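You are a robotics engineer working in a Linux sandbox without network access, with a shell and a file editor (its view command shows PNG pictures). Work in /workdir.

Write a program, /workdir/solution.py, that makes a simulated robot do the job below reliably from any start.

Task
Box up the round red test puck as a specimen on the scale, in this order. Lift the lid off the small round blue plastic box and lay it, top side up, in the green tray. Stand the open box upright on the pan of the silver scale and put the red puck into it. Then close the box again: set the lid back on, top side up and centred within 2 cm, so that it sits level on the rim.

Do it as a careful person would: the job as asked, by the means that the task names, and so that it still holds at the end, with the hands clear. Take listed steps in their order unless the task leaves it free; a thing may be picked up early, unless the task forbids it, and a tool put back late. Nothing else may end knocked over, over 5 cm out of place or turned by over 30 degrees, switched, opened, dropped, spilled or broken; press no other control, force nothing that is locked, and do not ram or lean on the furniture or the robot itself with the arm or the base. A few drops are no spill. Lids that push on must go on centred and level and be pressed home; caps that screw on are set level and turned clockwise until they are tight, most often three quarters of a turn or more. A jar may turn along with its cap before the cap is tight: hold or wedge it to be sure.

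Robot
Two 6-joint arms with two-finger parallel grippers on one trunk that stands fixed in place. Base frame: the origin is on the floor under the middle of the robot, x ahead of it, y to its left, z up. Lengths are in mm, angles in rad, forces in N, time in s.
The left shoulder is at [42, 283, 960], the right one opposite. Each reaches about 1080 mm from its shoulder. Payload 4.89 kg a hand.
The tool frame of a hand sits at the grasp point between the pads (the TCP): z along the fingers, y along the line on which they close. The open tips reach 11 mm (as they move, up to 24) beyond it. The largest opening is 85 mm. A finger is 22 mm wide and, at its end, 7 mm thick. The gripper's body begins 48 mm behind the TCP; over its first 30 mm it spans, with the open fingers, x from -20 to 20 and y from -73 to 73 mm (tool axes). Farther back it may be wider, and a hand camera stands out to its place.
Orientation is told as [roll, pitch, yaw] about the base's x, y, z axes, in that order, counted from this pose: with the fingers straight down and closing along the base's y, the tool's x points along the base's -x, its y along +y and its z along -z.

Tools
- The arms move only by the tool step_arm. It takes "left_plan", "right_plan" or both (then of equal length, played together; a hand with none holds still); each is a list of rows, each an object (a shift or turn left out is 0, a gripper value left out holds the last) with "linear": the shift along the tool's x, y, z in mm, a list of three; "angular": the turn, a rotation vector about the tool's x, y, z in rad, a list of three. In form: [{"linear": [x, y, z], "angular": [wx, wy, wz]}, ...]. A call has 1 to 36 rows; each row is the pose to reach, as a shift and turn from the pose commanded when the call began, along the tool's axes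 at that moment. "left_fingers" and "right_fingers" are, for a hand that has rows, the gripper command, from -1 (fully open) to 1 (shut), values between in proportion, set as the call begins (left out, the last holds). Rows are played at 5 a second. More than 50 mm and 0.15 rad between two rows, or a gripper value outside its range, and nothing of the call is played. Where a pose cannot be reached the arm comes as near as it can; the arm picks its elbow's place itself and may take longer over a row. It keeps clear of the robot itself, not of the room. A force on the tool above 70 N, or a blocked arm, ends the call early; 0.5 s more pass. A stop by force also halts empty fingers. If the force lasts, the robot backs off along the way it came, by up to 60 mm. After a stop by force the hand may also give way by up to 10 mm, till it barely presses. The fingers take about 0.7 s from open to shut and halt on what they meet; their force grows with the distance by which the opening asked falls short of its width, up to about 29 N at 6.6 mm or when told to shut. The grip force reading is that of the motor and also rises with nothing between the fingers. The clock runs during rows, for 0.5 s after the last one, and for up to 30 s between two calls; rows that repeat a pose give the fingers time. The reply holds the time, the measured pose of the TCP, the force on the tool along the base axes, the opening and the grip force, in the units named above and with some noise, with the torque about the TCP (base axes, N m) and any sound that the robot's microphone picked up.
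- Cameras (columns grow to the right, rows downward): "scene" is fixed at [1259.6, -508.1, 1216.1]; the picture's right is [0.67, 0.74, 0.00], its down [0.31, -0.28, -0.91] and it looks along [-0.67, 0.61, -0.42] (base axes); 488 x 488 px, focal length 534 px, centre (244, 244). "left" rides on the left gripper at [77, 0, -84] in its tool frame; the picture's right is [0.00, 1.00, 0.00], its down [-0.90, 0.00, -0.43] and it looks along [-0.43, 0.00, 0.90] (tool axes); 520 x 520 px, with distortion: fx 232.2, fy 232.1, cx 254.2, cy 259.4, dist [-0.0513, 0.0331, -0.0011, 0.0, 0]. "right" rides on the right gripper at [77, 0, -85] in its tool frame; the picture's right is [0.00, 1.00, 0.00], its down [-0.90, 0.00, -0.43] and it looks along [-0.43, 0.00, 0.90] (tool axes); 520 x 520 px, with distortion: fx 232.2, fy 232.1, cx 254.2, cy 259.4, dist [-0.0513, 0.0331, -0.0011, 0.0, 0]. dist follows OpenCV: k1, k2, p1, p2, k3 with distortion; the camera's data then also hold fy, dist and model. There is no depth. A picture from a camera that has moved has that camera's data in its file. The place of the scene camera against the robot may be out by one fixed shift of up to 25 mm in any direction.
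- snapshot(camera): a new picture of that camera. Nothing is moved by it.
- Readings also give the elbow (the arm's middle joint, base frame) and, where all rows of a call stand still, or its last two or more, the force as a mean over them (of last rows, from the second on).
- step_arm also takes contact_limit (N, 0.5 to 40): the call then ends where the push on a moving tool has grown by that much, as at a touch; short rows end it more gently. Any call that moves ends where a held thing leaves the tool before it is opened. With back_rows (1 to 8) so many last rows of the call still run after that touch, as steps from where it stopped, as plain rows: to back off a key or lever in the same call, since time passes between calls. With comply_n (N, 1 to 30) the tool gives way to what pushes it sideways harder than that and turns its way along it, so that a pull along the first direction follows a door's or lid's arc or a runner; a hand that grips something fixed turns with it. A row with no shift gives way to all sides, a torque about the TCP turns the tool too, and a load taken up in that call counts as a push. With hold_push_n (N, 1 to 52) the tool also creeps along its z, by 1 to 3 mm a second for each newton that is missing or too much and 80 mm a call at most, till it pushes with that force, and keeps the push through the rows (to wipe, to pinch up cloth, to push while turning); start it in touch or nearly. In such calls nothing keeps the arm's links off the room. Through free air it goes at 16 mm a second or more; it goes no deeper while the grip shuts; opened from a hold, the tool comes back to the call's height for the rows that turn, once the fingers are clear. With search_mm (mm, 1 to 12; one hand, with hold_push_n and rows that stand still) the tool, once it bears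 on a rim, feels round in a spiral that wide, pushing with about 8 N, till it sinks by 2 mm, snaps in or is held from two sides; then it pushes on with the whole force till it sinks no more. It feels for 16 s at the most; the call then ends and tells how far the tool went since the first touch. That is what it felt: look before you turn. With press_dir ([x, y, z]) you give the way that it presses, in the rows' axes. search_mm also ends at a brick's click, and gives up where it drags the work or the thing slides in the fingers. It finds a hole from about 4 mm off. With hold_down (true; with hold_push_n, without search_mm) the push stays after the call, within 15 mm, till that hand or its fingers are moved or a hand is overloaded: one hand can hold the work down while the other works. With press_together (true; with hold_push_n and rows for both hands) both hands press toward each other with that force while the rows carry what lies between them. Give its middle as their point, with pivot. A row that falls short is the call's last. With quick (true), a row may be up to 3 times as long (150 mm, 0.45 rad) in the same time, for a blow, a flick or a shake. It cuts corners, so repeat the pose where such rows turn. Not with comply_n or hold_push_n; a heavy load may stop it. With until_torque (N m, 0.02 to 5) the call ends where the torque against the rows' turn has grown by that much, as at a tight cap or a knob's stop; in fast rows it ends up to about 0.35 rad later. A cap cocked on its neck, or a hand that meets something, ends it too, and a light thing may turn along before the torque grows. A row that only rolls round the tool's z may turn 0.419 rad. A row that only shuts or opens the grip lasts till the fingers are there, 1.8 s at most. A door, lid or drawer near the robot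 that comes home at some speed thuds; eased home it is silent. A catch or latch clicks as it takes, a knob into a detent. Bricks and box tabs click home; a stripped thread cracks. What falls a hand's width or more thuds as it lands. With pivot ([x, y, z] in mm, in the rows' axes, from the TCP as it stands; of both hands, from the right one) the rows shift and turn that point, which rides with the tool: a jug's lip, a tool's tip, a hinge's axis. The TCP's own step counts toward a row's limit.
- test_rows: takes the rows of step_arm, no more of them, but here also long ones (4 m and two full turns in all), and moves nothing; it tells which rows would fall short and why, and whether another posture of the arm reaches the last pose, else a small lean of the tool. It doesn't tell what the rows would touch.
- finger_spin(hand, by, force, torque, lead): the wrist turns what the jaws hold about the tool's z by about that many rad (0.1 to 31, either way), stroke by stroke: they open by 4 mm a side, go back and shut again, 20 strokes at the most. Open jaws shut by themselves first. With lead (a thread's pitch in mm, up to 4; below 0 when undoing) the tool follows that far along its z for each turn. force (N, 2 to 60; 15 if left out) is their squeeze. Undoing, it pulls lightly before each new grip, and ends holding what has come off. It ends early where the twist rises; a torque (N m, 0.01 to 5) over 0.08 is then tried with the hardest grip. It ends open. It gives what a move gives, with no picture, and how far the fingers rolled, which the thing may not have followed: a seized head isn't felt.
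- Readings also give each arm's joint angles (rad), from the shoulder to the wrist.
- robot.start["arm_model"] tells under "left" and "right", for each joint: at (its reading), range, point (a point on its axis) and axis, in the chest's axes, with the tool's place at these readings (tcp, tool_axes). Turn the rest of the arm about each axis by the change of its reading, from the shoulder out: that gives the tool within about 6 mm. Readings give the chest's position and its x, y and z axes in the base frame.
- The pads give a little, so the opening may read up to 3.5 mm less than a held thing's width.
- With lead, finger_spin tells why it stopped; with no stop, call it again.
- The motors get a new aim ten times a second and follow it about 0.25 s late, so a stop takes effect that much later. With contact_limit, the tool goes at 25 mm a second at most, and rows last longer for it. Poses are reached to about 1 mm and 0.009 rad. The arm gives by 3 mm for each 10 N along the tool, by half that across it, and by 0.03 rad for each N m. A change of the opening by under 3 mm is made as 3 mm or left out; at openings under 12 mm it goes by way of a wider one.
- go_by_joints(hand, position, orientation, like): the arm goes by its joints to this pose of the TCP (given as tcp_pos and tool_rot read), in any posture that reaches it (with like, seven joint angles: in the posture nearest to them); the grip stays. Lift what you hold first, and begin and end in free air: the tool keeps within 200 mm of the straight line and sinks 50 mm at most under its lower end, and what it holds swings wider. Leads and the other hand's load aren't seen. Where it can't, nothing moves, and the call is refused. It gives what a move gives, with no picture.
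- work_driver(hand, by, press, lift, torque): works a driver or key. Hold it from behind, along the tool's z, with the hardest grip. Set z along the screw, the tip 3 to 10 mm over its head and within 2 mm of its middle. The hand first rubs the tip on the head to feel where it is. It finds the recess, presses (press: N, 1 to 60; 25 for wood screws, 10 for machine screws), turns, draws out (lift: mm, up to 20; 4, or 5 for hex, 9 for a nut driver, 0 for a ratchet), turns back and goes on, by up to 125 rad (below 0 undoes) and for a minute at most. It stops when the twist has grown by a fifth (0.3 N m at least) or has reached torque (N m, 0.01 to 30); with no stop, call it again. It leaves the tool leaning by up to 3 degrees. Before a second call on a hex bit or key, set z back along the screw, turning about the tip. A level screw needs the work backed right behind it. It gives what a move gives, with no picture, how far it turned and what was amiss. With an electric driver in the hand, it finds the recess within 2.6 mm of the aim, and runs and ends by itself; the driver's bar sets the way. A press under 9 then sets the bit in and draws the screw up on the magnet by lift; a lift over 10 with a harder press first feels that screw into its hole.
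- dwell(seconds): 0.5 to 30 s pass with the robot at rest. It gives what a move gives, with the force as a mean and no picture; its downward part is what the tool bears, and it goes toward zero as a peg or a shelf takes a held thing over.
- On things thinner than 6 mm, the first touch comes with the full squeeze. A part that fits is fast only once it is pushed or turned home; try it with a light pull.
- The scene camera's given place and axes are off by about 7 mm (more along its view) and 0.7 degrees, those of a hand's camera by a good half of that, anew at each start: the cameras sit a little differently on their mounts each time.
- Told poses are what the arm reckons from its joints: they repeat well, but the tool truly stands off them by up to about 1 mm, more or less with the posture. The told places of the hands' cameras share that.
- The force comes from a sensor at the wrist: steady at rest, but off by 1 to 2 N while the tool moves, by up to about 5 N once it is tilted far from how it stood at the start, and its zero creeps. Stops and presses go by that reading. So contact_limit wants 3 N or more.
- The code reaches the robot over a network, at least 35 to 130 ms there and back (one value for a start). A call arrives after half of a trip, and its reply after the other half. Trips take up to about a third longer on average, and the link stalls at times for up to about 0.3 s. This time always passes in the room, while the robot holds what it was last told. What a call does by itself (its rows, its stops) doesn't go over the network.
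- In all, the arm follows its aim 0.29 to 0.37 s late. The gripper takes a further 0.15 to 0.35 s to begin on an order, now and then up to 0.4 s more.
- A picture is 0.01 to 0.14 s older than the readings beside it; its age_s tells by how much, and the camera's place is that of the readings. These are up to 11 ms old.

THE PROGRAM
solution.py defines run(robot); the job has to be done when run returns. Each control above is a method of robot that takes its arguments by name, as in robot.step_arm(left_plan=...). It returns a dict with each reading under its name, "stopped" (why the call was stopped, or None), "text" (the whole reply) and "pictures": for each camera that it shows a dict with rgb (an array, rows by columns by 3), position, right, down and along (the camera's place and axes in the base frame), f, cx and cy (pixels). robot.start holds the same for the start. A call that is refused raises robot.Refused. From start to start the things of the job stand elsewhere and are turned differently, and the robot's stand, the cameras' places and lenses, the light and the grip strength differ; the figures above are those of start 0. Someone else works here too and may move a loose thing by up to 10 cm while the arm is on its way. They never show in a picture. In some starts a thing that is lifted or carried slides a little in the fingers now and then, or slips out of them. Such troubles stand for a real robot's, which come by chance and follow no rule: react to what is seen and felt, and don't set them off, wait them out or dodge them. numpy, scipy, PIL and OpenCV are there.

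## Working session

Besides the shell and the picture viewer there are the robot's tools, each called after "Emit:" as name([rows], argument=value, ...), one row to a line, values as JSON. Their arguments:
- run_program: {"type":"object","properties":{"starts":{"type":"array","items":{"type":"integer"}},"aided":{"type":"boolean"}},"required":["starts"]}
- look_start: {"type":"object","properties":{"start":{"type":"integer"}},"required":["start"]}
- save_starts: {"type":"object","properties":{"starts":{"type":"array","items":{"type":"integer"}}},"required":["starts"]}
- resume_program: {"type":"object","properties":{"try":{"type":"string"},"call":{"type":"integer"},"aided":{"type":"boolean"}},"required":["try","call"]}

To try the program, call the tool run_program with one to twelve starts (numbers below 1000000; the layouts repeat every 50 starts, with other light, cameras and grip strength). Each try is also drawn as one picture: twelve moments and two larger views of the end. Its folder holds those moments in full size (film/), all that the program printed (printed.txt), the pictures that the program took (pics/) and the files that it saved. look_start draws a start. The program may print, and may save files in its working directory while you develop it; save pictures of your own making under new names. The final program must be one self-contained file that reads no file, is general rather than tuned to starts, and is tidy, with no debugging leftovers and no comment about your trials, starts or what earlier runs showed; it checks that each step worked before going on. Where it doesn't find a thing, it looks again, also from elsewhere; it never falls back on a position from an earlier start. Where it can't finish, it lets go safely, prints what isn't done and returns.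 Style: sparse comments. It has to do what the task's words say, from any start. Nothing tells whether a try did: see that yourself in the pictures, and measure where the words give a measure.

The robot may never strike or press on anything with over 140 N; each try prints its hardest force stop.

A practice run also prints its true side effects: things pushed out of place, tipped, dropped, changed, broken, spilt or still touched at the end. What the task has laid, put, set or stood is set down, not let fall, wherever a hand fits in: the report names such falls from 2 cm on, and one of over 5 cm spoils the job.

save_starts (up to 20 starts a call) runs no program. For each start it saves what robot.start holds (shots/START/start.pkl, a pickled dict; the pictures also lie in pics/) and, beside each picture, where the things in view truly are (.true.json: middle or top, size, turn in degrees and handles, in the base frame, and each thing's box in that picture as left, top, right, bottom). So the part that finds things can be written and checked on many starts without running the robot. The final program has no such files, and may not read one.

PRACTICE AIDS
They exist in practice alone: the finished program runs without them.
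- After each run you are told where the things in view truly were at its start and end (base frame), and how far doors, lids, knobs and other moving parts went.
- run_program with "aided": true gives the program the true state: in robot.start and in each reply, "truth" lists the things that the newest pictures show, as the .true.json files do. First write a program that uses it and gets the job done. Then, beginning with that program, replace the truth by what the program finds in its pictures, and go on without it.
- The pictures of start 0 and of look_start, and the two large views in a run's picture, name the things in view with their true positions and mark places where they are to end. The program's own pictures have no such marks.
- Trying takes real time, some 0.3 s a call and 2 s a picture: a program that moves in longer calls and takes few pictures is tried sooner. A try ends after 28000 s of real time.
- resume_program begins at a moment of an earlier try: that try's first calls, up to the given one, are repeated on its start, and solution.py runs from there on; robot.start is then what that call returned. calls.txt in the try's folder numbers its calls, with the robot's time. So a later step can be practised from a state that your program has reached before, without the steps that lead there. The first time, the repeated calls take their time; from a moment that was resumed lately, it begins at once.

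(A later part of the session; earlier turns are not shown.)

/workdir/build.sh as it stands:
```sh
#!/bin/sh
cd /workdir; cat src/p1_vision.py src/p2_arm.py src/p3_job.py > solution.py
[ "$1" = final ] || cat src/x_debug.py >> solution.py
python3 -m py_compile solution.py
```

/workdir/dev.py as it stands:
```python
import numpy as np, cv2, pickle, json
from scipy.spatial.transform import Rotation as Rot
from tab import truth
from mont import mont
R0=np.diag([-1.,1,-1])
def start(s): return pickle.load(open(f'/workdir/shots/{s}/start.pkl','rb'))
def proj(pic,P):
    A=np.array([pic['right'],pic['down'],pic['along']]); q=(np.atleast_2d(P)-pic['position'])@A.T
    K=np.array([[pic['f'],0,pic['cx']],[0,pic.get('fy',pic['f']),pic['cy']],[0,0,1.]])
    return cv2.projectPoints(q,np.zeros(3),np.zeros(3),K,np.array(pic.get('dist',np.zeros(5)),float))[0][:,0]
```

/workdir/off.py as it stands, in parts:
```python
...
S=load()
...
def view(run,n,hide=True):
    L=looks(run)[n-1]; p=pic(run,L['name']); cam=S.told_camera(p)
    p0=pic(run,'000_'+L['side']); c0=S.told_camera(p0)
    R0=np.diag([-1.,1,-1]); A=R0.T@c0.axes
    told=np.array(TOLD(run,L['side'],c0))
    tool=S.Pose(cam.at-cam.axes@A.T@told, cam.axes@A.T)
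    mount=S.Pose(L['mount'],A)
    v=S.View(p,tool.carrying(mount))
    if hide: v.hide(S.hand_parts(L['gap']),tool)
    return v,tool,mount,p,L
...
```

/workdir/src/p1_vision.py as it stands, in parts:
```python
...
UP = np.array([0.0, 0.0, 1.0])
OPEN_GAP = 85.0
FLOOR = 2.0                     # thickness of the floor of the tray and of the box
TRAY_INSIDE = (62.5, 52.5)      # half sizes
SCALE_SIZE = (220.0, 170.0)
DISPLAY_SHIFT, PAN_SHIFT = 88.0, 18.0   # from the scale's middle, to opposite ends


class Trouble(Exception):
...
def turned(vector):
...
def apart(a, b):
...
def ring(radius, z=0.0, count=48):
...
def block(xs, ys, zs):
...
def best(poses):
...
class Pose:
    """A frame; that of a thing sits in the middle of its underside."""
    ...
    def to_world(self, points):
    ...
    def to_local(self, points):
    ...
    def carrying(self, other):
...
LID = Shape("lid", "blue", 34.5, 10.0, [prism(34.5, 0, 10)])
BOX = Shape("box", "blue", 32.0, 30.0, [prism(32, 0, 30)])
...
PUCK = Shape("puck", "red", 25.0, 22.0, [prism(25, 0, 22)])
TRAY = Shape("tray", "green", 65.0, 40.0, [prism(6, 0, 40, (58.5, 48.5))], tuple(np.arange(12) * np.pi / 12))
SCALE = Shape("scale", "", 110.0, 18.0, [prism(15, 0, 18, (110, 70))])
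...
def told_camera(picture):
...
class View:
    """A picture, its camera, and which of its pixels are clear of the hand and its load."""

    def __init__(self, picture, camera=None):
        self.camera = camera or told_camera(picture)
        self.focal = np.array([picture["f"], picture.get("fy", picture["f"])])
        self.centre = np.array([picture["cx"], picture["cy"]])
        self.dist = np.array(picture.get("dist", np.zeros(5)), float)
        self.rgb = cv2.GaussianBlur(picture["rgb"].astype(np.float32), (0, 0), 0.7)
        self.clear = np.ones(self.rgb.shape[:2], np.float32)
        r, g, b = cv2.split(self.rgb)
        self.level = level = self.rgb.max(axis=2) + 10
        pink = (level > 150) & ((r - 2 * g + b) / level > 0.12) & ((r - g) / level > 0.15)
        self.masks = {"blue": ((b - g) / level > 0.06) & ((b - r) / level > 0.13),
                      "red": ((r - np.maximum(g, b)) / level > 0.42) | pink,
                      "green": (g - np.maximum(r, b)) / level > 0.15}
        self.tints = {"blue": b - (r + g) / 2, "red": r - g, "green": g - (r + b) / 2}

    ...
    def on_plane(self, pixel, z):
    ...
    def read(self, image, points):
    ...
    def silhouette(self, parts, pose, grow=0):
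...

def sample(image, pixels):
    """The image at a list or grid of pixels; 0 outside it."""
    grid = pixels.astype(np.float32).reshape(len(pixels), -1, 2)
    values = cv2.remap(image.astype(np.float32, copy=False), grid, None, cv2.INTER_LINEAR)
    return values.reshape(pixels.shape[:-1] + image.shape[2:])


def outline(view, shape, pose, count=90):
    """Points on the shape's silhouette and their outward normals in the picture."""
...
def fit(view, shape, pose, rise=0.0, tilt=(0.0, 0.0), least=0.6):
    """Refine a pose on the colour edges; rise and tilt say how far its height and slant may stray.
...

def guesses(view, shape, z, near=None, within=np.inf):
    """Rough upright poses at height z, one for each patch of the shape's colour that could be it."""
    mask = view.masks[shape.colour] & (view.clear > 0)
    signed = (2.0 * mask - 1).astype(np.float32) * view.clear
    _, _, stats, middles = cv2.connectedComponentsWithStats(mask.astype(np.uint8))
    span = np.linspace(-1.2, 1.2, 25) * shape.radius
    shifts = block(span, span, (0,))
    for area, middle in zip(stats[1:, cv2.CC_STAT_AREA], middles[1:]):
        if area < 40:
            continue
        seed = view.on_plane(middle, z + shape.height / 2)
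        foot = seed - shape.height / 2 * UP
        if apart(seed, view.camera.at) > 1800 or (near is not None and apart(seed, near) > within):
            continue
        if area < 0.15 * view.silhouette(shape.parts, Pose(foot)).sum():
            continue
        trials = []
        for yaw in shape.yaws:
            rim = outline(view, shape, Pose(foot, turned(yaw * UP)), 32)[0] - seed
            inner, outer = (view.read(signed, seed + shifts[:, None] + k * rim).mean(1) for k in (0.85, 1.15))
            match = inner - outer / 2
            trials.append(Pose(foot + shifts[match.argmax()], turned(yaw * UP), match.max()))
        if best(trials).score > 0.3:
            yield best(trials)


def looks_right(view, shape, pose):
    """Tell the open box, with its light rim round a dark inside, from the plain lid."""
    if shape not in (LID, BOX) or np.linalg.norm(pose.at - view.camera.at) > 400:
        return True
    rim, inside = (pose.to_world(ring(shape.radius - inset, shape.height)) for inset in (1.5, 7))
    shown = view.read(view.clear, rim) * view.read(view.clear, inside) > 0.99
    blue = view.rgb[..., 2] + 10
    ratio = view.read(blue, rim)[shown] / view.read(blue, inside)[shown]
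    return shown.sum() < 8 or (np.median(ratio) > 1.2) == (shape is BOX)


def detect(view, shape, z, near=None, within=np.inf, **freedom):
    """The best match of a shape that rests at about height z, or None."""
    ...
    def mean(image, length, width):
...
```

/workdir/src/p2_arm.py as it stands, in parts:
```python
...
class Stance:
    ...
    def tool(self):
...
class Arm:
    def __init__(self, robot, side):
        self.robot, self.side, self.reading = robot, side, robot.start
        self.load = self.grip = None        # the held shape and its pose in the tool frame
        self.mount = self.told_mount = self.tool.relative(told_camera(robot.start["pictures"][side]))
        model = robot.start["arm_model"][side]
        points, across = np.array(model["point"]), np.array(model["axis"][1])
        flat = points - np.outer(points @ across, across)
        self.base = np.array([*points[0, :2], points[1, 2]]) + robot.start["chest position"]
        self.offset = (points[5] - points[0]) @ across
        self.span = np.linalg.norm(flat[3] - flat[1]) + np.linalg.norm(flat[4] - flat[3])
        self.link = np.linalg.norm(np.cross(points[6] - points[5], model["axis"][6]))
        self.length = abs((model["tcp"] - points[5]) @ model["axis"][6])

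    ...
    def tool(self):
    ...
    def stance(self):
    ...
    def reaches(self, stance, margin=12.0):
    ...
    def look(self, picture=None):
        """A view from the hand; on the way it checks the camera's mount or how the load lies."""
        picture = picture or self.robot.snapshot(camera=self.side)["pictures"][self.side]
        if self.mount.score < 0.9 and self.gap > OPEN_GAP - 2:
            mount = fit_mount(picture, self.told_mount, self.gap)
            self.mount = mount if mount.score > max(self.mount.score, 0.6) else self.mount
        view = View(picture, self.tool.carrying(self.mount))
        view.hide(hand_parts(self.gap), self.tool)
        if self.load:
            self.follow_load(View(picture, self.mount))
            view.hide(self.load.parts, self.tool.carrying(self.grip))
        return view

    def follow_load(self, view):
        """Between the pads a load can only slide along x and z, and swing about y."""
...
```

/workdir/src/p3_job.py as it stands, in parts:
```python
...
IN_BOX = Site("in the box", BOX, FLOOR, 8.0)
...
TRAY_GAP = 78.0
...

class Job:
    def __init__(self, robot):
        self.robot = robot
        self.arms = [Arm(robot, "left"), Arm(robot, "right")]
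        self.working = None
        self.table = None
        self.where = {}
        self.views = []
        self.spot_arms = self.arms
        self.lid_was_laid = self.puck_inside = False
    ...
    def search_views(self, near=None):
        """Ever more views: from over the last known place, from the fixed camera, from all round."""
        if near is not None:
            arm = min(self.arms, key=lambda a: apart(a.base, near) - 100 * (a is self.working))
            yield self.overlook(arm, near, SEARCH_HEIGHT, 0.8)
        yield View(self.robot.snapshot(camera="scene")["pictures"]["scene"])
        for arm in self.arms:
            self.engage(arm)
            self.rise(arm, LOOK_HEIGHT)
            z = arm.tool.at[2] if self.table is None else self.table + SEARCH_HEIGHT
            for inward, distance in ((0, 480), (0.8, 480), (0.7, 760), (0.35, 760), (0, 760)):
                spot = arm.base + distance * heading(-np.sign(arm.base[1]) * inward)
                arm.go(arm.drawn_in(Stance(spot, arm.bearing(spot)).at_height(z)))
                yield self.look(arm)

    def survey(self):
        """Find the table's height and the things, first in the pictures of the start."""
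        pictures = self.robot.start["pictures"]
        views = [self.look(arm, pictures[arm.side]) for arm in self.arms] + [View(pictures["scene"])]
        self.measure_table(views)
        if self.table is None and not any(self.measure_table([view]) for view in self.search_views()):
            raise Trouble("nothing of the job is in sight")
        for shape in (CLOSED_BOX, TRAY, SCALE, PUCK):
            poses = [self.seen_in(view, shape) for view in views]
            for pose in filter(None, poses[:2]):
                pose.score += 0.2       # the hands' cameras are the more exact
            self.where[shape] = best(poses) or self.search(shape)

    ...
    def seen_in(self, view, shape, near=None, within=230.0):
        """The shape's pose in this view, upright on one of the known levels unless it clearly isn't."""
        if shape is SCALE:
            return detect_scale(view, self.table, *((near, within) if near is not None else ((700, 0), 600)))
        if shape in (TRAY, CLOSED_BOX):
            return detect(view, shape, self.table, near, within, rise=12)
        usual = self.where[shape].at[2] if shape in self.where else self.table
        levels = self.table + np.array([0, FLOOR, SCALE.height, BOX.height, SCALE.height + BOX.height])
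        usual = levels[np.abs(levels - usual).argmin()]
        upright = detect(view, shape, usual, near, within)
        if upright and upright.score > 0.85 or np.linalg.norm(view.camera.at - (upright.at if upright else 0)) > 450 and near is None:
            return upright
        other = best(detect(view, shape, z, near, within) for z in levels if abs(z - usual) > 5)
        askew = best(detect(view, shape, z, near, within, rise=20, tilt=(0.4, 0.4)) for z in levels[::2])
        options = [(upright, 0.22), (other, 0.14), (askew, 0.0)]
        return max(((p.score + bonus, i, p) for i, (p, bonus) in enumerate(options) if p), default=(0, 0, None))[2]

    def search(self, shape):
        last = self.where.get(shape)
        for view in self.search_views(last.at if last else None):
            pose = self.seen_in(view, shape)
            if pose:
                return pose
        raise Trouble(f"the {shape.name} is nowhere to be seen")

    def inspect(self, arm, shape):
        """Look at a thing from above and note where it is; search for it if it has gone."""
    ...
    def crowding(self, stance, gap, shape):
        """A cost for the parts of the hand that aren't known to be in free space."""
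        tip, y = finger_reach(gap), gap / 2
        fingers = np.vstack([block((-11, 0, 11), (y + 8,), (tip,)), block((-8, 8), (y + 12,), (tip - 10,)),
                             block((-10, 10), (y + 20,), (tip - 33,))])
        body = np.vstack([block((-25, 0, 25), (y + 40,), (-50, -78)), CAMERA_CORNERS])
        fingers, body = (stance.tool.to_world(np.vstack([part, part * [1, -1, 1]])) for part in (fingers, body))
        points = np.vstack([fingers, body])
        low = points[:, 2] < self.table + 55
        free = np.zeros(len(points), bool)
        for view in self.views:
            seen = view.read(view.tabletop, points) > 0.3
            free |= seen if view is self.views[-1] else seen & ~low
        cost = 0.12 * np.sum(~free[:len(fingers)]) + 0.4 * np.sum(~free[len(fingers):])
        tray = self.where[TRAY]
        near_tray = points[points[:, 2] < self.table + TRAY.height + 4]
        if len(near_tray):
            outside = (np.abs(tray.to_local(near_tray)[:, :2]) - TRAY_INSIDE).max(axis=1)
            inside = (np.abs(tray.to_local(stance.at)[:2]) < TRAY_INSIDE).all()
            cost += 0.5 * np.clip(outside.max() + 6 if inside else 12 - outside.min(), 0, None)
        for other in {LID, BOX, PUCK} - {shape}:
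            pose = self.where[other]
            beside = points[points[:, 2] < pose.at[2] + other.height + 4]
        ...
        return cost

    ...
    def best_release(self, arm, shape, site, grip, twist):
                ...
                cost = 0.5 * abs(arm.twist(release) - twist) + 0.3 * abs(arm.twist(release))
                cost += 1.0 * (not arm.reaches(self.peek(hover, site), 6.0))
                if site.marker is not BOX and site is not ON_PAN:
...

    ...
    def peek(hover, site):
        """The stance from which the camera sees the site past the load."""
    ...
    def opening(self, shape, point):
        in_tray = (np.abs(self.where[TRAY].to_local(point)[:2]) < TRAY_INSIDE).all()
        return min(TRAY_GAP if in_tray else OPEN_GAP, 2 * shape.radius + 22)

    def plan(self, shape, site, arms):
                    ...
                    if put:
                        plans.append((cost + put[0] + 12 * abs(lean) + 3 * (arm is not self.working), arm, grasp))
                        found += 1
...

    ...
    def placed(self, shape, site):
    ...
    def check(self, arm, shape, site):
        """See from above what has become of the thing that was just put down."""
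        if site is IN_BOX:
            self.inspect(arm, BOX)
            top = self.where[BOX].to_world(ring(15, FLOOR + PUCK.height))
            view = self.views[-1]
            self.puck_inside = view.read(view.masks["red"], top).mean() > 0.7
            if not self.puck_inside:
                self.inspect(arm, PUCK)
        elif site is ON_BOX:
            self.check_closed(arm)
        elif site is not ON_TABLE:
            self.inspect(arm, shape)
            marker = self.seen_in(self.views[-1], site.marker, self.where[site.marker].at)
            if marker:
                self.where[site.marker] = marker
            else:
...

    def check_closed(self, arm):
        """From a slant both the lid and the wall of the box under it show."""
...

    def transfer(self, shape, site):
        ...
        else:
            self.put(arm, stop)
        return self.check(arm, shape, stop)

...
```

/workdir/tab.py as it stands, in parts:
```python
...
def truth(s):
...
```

View /tmp/a.png

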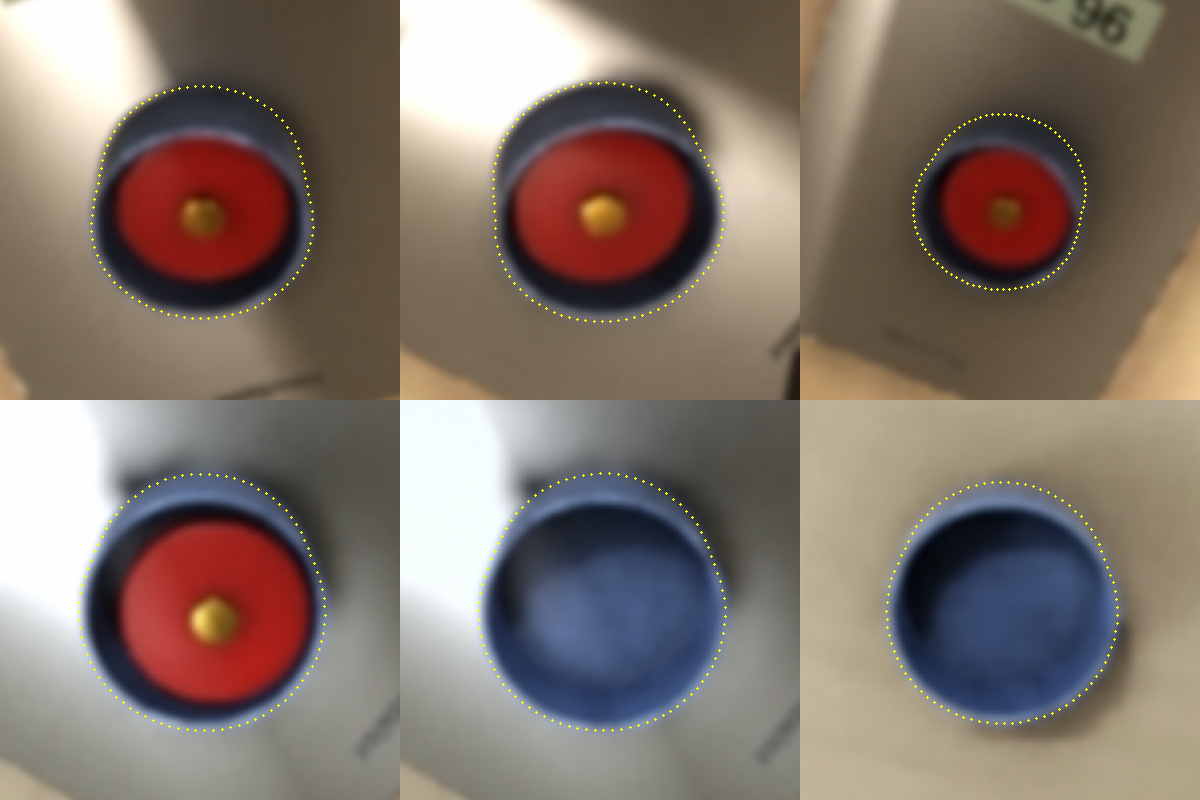

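```bash
cd /workdir && cat > t10.py <<'E'
from off import *
from dev import start
from tab import truth
np.set_printoptions(precision=2,suppress=True,linewidth=200)
for s in range(40):
    st=start(s); T=truth(s); row=[]
    for c in ('left','right','scene'):
        v=S.View(st['pictures'][c]); m=v.tabletop>0.8
        col=np.median(v.rgb[m],axis=0)
        row.append('%s %3d r/g %.2f b/g %.2f'%(c[0],col[1],col[0]/col[1],col[2]/col[1]))
    print(s,' | '.join(row))
E
python3 t10.py
```

```text
0 l 174 r/g 1.09 b/g 0.82 | r 164 r/g 1.11 b/g 0.82 | s 147 r/g 1.09 b/g 0.81
1 l 177 r/g 1.07 b/g 0.86 | r 205 r/g 1.09 b/g 0.84 | s 176 r/g 1.12 b/g 0.83
2 l 161 r/g 1.10 b/g 0.82 | r 163 r/g 1.11 b/g 0.81 | s 147 r/g 1.11 b/g 0.82
3 l 161 r/g 1.14 b/g 0.84 | r 169 r/g 1.10 b/g 0.86 | s 170 r/g 1.12 b/g 0.86
4 l 138 r/g 1.11 b/g 0.79 | r 208 r/g 1.07 b/g 0.83 | s 154 r/g 1.09 b/g 0.76
5 l 193 r/g 1.14 b/g 0.80 | r 200 r/g 1.11 b/g 0.82 | s 179 r/g 1.11 b/g 0.82
6 l 159 r/g 1.12 b/g 0.79 | r 177 r/g 1.06 b/g 0.84 | s 150 r/g 1.13 b/g 0.78
7 l 196 r/g 1.10 b/g 0.85 | r 200 r/g 1.13 b/g 0.83 | s 188 r/g 1.11 b/g 0.83
8 l 148 r/g 1.12 b/g 0.80 | r 161 r/g 1.08 b/g 0.83 | s 164 r/g 1.09 b/g 0.81
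9 l 159 r/g 1.08 b/g 0.82 | r 162 r/g 1.09 b/g 0.80 | s 143 r/g 1.11 b/g 0.79
10 l 166 r/g 1.14 b/g 0.75 | r 176 r/g 1.18 b/g 0.74 | s 161 r/g 1.14 b/g 0.74
11 l 156 r/g 1.06 b/g 0.82 | r 184 r/g 1.03 b/g 0.82 | s 123 r/g 1.15 b/g 0.80
12 l 178 r/g 1.09 b/g 0.80 | r 157 r/g 1.12 b/g 0.79 | s 183 r/g 1.10 b/g 0.83
13 l 161 r/g 1.09 b/g 0.82 | r 210 r/g 1.09 b/g 0.81 | s 212 r/g 1.17 b/g 0.79
14 l 161 r/g 1.06 b/g 0.87 | r 167 r/g 1.15 b/g 0.85 | s 175 r/g 1.06 b/g 0.88
15 l 188 r/g 1.04 b/g 0.85 | r 196 r/g 1.05 b/g 0.85 | s 175 r/g 1.09 b/g 0.81
16 l 167 r/g 1.11 b/g 0.82 | r 143 r/g 1.13 b/g 0.79 | s 153 r/g 1.08 b/g 0.83
17 l 194 r/g 1.18 b/g 0.76 | r 185 r/g 1.18 b/g 0.75 | s 178 r/g 1.10 b/g 0.80
18 l 165 r/g 1.11 b/g 0.87 | r 189 r/g 1.04 b/g 0.91 | s 149 r/g 1.10 b/g 0.87
19 l 147 r/g 1.13 b/g 0.77 | r 135 r/g 1.11 b/g 0.79 | s 158 r/g 1.18 b/g 0.77
20 l 152 r/g 1.13 b/g 0.77 | r 172 r/g 1.11 b/g 0.79 | s 157 r/g 1.13 b/g 0.79
21 l 186 r/g 1.08 b/g 0.87 | r 214 r/g 1.13 b/g 0.85 | s 187 r/g 1.09 b/g 0.86
22 l 174 r/g 1.09 b/g 0.76 | r 177 r/g 1.13 b/g 0.74 | s 167 r/g 1.15 b/g 0.73
23 l 163 r/g 1.10 b/g 0.81 | r 179 r/g 1.08 b/g 0.81 | s 127 r/g 1.08 b/g 0.78
24 l 191 r/g 1.06 b/g 0.86 | r 183 r/g 1.04 b/g 0.87 | s 202 r/g 1.04 b/g 0.85
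25 l 160 r/g 1.09 b/g 0.81 | r 163 r/g 1.10 b/g 0.78 | s 160 r/g 1.04 b/g 0.81
26 l 169 r/g 1.09 b/g 0.84 | r 190 r/g 1.10 b/g 0.83 | s 190 r/g 1.08 b/g 0.85
27 l 159 r/g 1.10 b/g 0.75 | r 141 r/g 1.11 b/g 0.75 | s 149 r/g 1.11 b/g 0.76
28 l 126 r/g 1.14 b/g 0.80 | r 181 r/g 1.11 b/g 0.81 | s 157 r/g 1.11 b/g 0.79
29 l 150 r/g 1.11 b/g 0.83 | r 133 r/g 1.09 b/g 0.82 | s 151 r/g 1.11 b/g 0.82
30 l 193 r/g 1.09 b/g 0.86 | r 189 r/g 1.09 b/g 0.87 | s 189 r/g 1.05 b/g 0.89
31 l 165 r/g 1.09 b/g 0.81 | r 171 r/g 1.08 b/g 0.81 | s 152 r/g 1.14 b/g 0.78
32 l 153 r/g 1.07 b/g 0.84 | r 172 r/g 1.06 b/g 0.85 | s 138 r/g 1.05 b/g 0.85
33 l 167 r/g 1.15 b/g 0.77 | r 194 r/g 1.13 b/g 0.80 | s 169 r/g 1.15 b/g 0.77
34 l 159 r/g 1.08 b/g 0.80 | r 168 r/g 1.12 b/g 0.81 | s 157 r/g 1.09 b/g 0.81
35 l 187 r/g 1.21 b/g 0.79 | r 180 r/g 1.12 b/g 0.82 | s 166 r/g 1.11 b/g 0.80
36 l 199 r/g 1.13 b/g 0.82 | r 197 r/g 1.12 b/g 0.82 | s 168 r/g 1.15 b/g 0.79
37 l 197 r/g 1.08 b/g 0.89 | r 170 r/g 1.09 b/g 0.88 | s 178 r/g 1.07 b/g 0.87
38 l 191 r/g 1.14 b/g 0.75 | r 152 r/g 1.11 b/g 0.75 | s 153 r/g 1.12 b/g 0.76
39 l 168 r/g 1.13 b/g 0.88 | r 161 r/g 1.06 b/g 0.91 | s 153 r/g 1.11 b/g 0.88
```

```bash
cd /workdir && python3 - <<'E'
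p='src/p1_vision.py'; s=open(p).read()
s=s.replace('''DISPLAY_SHIFT, PAN_SHIFT = 88.0, 18.0   # from the scale's middle, to opposite ends
''','''DISPLAY_SHIFT, PAN_SHIFT = 88.0, 18.0   # from the scale's middle, to opposite ends
WOOD = np.array([1.10, 1.0, 0.83])      # the table's colour in neutral light
''')
s=s.replace('''    def __init__(self, picture, camera=None):
        self.camera = camera or told_camera(picture)''','''    def __init__(self, picture, camera=None, gains=1.0):
        self.camera = camera or told_camera(picture)''')
s=s.replace("cv2.GaussianBlur(picture[\"rgb\"].astype(np.float32), (0, 0), 0.7)","cv2.GaussianBlur((picture[\"rgb\"] * gains).astype(np.float32), (0, 0), 0.7)")
s=s.replace('''def sample(image, pixels):''','''def white_balance(picture):
    """Channel gains that take out a camera's colour cast, judged by the table."""
    view = View(picture)
    wood = view.rgb[view.tabletop > 0.8]
    if len(wood) < 3000:
        return np.ones(3)
    colour = np.median(wood, axis=0)
    return np.clip(WOOD * colour[1] / colour, 0.88, 1.14)


def sample(image, pixels):''')
old=s[s.index('def guesses('):s.index('def looks_right(')]
new='''def guesses(view, shape, z, near=None, within=np.inf):
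    """Rough upright poses at height z, one for each patch of the shape's colour that could be it."""
    mask = (view.masks[shape.colour] | (view.masks["red"] & (shape is BOX))) & (view.clear > 0)
    mask = cv2.morphologyEx(mask.astype(np.uint8), cv2.MORPH_CLOSE, np.ones((3, 3), np.uint8))
    signed = (2.0 * mask - 1).astype(np.float32) * view.clear
    _, _, stats, middles = cv2.connectedComponentsWithStats(mask)
    for area, middle in zip(stats[1:, cv2.CC_STAT_AREA], middles[1:]):
        if area < 40:
            continue
        seed = view.on_plane(middle, z + shape.height / 2)
        foot = seed - shape.height / 2 * UP
        if apart(seed, view.camera.at) > 1800 or (near is not None and apart(seed, near) > within):
            continue
        share = area / max(view.silhouette(shape.parts, Pose(foot)).sum(), 1)
        if share < 0.15:
            continue
        span = np.arange(-1, 1.001, 1 / 12 if share < 1.4 else 1 / 36) * (1.2 if share < 1.4 else 3.6) * shape.radius
        shifts = block(span, span, (0,))
        trials = []
        for yaw in shape.yaws:
            rim = outline(view, shape, Pose(foot, turned(yaw * UP)), 32)[0] - seed
            inner, outer = (view.read(signed, seed + shifts[:, None] + k * rim).mean(1) for k in (0.85, 1.15))
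            match = inner - outer / 2
            trials.append(Pose(foot + shifts[match.argmax()], turned(yaw * UP), match.max()))
        if best(trials).score > 0.3:
            yield best(trials)


'''
s=s.replace(old,new)
open(p,'w').write(s)

p='src/p2_arm.py'; s=open(p).read()
s=s.replace('''        model = robot.start["arm_model"][side]
''','''        self.gains = white_balance(robot.start["pictures"][side])
        model = robot.start["arm_model"][side]
''')
s=s.replace("View(picture, self.tool.carrying(self.mount))","View(picture, self.tool.carrying(self.mount), self.gains)")
s=s.replace("self.follow_load(View(picture, self.mount))","self.follow_load(View(picture, self.mount, self.gains))")
open(p,'w').write(s)

p='src/p3_job.py'; s=open(p).read()
s=s.replace('''        yield View(self.robot.snapshot(camera="scene")["pictures"]["scene"])
''','''        yield scene_view(self.robot.snapshot(camera="scene")["pictures"])
''')
s=s.replace('[View(pictures["scene"])]','[scene_view(pictures)]')
s=s.replace('''class Job:
''','''def scene_view(pictures):
    return View(pictures["scene"], gains=white_balance(pictures["scene"]))


class Job:
''')
old=s[s.index('        usual = self.where[shape].at[2] if shape in self.where'):s.index('    def search(self, shape):')]
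new='''        rises = [0, SCALE.height] + [BOX.height, SCALE.height + BOX.height] * (shape is LID)
        poses = []
        for z in self.table + np.array(rises):
            pose = detect(view, shape, z, near, within)
            if pose and z == self.table and self.in_tray(pose.at):
                pose = fit(view, shape, Pose(pose.at + FLOOR * UP))
            if pose:
                poses.append((pose.score + (0.25 if abs(self.support(shape, pose.at) - z) < 4 else 0.1), pose))
        if near is not None and max((merit for merit, _ in poses), default=0) < 1.05:
            for z in self.table + np.array(rises):
                pose = detect(view, shape, z, near, within, rise=20, tilt=(0.4, 0.4))
                poses += [(pose.score, pose)] if pose else []
        return max(poses, key=lambda p: p[0], default=(0, None))[1]

    def in_tray(self, point):
        return TRAY in self.where and (np.abs(self.where[TRAY].to_local(point)[:2]) < TRAY_INSIDE).all()

    def support(self, shape, point):
        """The height of the known thing that an upright shape would rest on at this point."""
        box, scale = self.where.get(BOX), self.where.get(SCALE)
        if shape is LID and box and apart(point, box.at) < BOX.radius:
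            return box.at[2] + BOX.height
        if scale and (np.abs(scale.to_local(point)[:2] + [PAN_SHIFT, 0]) < np.divide(SCALE_SIZE, 2)).all():
            return self.table + SCALE.height
        return self.table + FLOOR * self.in_tray(point)

'''
s=s.replace(old,new)
s=s.replace('''        in_tray = (np.abs(self.where[TRAY].to_local(point)[:2]) < TRAY_INSIDE).all()
        return min(TRAY_GAP if in_tray else OPEN_GAP, 2 * shape.radius + 22)''','''        return min(TRAY_GAP if self.in_tray(point) else OPEN_GAP, 2 * shape.radius + 22)''')
s=s.replace('''            inside = (np.abs(tray.to_local(stance.at)[:2]) < TRAY_INSIDE).all()
            cost += 0.5 * np.clip(outside.max() + 6 if inside else 12 - outside.min(), 0, None)''','''            cost += 0.5 * max(outside.max() + 6 if self.in_tray(stance.at) else 12 - outside.min(), 0)''')
s=s.replace("cost += 1.0 * (not arm.reaches(self.peek(hover, site), 6.0))","cost += 1.0 * (not arm.reaches(self.peek(hover, site), 6.0)) + 3.0 * (not arm.reaches(hover, 18.0))")
s=s.replace("12 * abs(lean) + 3 * (arm is not self.working)","14 * abs(lean) + 1.5 * (arm is not self.working)")
s=s.replace('''        self.inspect(arm, shape)
        if self.placed(shape, site) and site is not IN_BOX:
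            return self.check(arm, shape, site)
''','''        if site is IN_BOX and apart(self.where[PUCK].at, self.where[BOX].at) < 120 and self.puck_in_box(arm):
            return
        self.inspect(arm, shape)
''')
s=s.replace('''            self.inspect(arm, BOX)
            top = self.where[BOX].to_world(ring(15, FLOOR + PUCK.height))
            view = self.views[-1]
            self.puck_inside = view.read(view.masks["red"], top).mean() > 0.7
            if not self.puck_inside:
                self.inspect(arm, PUCK)
''','''            self.puck_in_box(arm)
''')
s=s.replace('''    def check_closed(self, arm):''','''    def puck_in_box(self, arm):
        """It is in if its red fills the box and hides none of the rim."""
        self.inspect(arm, BOX)
        box, view = self.where[BOX], self.views[-1]
        top, rim = (view.read(view.masks["red"], box.to_world(points)).mean()
                    for points in (ring(15, FLOOR + PUCK.height), ring(BOX.radius, BOX.height)))
        self.puck_inside = top > 0.7 and rim < 0.06
        return self.puck_inside

    def check_closed(self, arm):''')
s=s.replace("        return self.check(arm, shape, stop)","        self.check(arm, shape, stop)")
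open(p,'w').write(s)

p='off.py'; s=open(p).read()
s=s.replace("v=S.View(p,tool.carrying(mount))","v=S.View(p,tool.carrying(mount),S.white_balance(p0))")
open(p,'w').write(s)
E
python3 t9.py; cat t7.py | head -40
```

```text
006_start17 32 [(array([928.61,  41.23, 778.8 ]), np.float32(1.5))] [928.82  41.14 778.8 ] 0.8 2.9201698
006_start17 36 [(array([929.9 ,  38.67, 778.8 ]), np.float32(1.41))] [929.05  40.05 778.8 ] 0.8518518518518519 2.5504632
006_start17 33 [(array([928.75,  40.29, 778.8 ]), np.float32(1.5))] [929.16  40.75 778.8 ] 0.8444444444444444 2.546184
005_start1 36 [(array([714.12, 198.7 , 777.7 ]), np.float32(1.5))] [717.16 197.67 777.7 ] 0.9444444444444444 3.057654
005_start1 29 [(array([712.78, 198.16, 777.7 ]), np.float32(1.5))] [715.4  197.68 777.7 ] 1.0 1.5827405
005_start1 24 [(array([686.59, -94.57, 759.7 ]), np.float32(1.5))] [684.99 -94.12 759.7 ] 0.9888888888888889 1.4851191
from dev import *
import solution as S, time
class Rb:
    class Refused(Exception): pass
ims=[]
for s in range(40):
    r=Rb();r.start=start(s);T=truth(s);t0=time.time()
    j=S.Job(r);j.search=lambda sh:None
    j.survey();line=f'{s} table {j.table:.0f} mounts {j.arms[0].mount.score:.2f} {j.arms[1].mount.score:.2f}'
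    for sp,n in ((S.CLOSED_BOX,'round tin'),(S.PUCK,'test puck'),(S.TRAY,'parts tray'),(S.SCALE,'parts scale pan')):
        c=[t for t in json.load(open(f'shots/{s}/pics/000_scene.true.json'))['things'] if t['name']==n and (n!='parts tray' or t['centre'][0]<800)][0]
        p=j.where[sp];c=c.get('centre') or c['top']
        line+=f' | {sp.name} '+(f'{np.hypot(*(p.at[:2]-c[:2])):3.0f} {p.score:.2f}' if p else 'NONE')
    print(line,'%.1fs'%(time.time()-t0))
    if s in (1,7,8,14,17,3):
        for v in j.views: ims.append(np.hstack([v.rgb[:,:,::-1].astype(np.uint8)]));ims.append(cv2.cvtColor(np.clip(v.tabletop*200,0,255).astype(np.uint8),cv2.COLOR_GRAY2BGR))
cv2.imwrite('/tmp/a.png',mont(ims,6,320))
```

```bash
cd /workdir && ./build.sh final && python3 t7.py | awk '{print}' | cut -c1-140 && ./build.sh
```

```text
0 table 763 mounts 1.00 0.93 | closed box   3 1.20 | puck   7 1.20 | tray   5 1.17 | scale   4 1.07 4.7s
1 table 760 mounts 0.98 0.73 | closed box   5 1.09 | puck   1 1.20 | tray   1 1.01 | scale   7 1.04 4.3s
2 table 763 mounts 0.93 0.93 | closed box   3 1.20 | puck   5 1.13 | tray   4 1.16 | scale  10 1.00 5.6s
3 table 760 mounts 1.00 1.00 | closed box   1 1.20 | puck   3 1.20 | tray   3 1.13 | scale   3 1.01 4.9s
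4 table 763 mounts 0.90 0.78 | closed box  19 0.96 | puck  17 0.98 | tray   3 1.19 | scale  16 0.96 5.0s
5 table 762 mounts 0.70 0.73 | closed box  17 0.88 | puck   4 1.17 | tray   2 1.20 | scale   2 1.10 4.9s
6 table 761 mounts 0.87 0.83 | closed box   1 1.20 | puck   1 1.16 | tray   2 1.06 | scale   3 1.07 4.6s
7 table 758 mounts 0.97 0.87 | closed box   1 1.20 | puck   6 1.11 | tray  12 1.13 | scale   1 1.08 5.2s
8 table 759 mounts 0.82 0.87 | closed box   2 1.20 | puck  10 1.18 | tray   5 1.20 | scale   3 0.95 5.6s
9 table 765 mounts 1.00 0.83 | closed box   1 1.20 | puck   5 1.08 | tray   1 1.07 | scale   9 0.99 4.5s
10 table 761 mounts 1.00 0.87 | closed box   1 1.08 | puck   3 1.13 | tray   3 0.97 | scale   2 1.03 4.8s
11 table 757 mounts 0.85 0.88 | closed box  16 0.93 | puck  28 0.96 | tray   2 1.19 | scale   9 1.17 5.1s
12 table 763 mounts 1.00 1.00 | closed box   2 1.20 | puck   2 1.20 | tray   3 1.14 | scale   6 0.98 5.7s
13 table 747 mounts 0.82 0.97 | closed box   1 1.17 | puck  12 1.18 | tray  10 1.04 | scale   5 1.03 4.4s
14 table 757 mounts 0.98 0.95 | closed box   1 1.20 | puck   9 1.20 | tray   1 1.20 | scale   6 1.13 5.5s
15 table 759 mounts 0.78 0.87 | closed box   2 1.13 | puck   2 1.14 | tray   3 0.99 | scale   6 1.01 5.3s
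16 table 762 mounts 0.78 1.00 | closed box   3 1.16 | puck   5 1.20 | tray   1 1.17 | scale   6 1.05 4.7s
17 table 761 mounts 0.93 1.00 | closed box   4 1.20 | puck   2 1.18 | tray   5 1.19 | scale   6 0.98 5.2s
18 table 762 mounts 0.85 0.80 | closed box   4 1.18 | puck   1 1.03 | tray   5 1.20 | scale   1 1.02 6.1s
19 table 756 mounts 0.98 0.83 | closed box   0 1.20 | puck   6 1.20 | tray   6 1.18 | scale   2 1.07 5.4s
20 table 757 mounts 0.80 0.83 | closed box   1 1.20 | puck   2 1.20 | tray   7 1.07 | scale   4 1.01 4.8s
21 table 759 mounts 0.82 0.80 | closed box   8 0.92 | puck   4 1.17 | tray   6 1.20 | scale   1 1.05 5.2s
22 table 760 mounts 1.00 0.98 | closed box   2 1.20 | puck  17 0.76 | tray   5 1.18 | scale   4 1.07 5.1s
23 table 761 mounts 1.00 0.83 | closed box   2 1.20 | puck   2 1.07 | tray  29 0.84 | scale   4 1.04 3.9s
24 table 761 mounts 1.00 0.92 | closed box   3 1.18 | puck   0 1.17 | tray   2 1.19 | scale   2 1.04 4.9s
25 table 771 mounts 0.82 0.82 | closed box  29 1.00 | puck  13 1.17 | tray  38 1.00 | scale  10 0.91 4.5s
26 table 762 mounts 1.00 0.75 | closed box   2 1.07 | puck   2 1.19 | tray  13 1.16 | scale   1 1.01 5.1s
27 table 759 mounts 0.72 1.00 | closed box   2 1.20 | puck   3 1.08 | tray   8 1.13 | scale   6 1.02 5.3s
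28 table 757 mounts 0.93 0.87 | closed box   2 1.20 | puck  14 1.00 | tray   1 1.20 | scale   2 1.11 4.4s
29 table 754 mounts 0.97 0.98 | closed box   3 1.20 | puck   5 1.00 | tray   3 1.20 | scale   3 1.02 3.7s
30 table 763 mounts 0.93 1.00 | closed box   3 1.18 | puck   4 1.16 | tray  12 1.14 | scale  11 0.92 4.6s
31 table 758 mounts 0.98 0.97 | closed box   2 1.20 | puck   3 1.00 | tray   9 1.18 | scale   1 1.06 4.4s
32 table 759 mounts 1.00 0.92 | closed box   5 1.20 | puck   3 1.10 | tray   3 0.97 | scale   1 1.09 4.8s
33 table 757 mounts 0.85 0.67 | closed box   2 0.99 | puck   3 1.18 | tray   7 1.20 | scale   4 1.12 4.3s
34 table 753 mounts 1.00 0.72 | closed box   3 1.00 | puck  14 1.13 | tray   2 1.20 | scale   1 1.09 4.8s
35 table 763 mounts 1.00 1.00 | closed box   1 1.19 | puck   1 1.13 | tray   1 1.20 | scale   6 0.99 4.8s
36 table 760 mounts 0.87 0.85 | closed box   3 0.89 | puck   1 1.18 | tray   1 0.96 | scale   4 1.07 4.4s
37 table 760 mounts 1.00 0.70 | closed box   2 1.15 | puck   3 1.20 | tray   4 1.18 | scale   5 1.05 4.8s
38 table 764 mounts 0.95 0.82 | closed box   0 1.18 | puck   2 1.20 | tray   0 1.00 | scale   2 1.02 4.7s
39 table 756 mounts 0.65 0.88 | closed box   1 1.20 | puck   6 1.20 | tray  17 0.98 | scale   2 1.04 4.9s
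```

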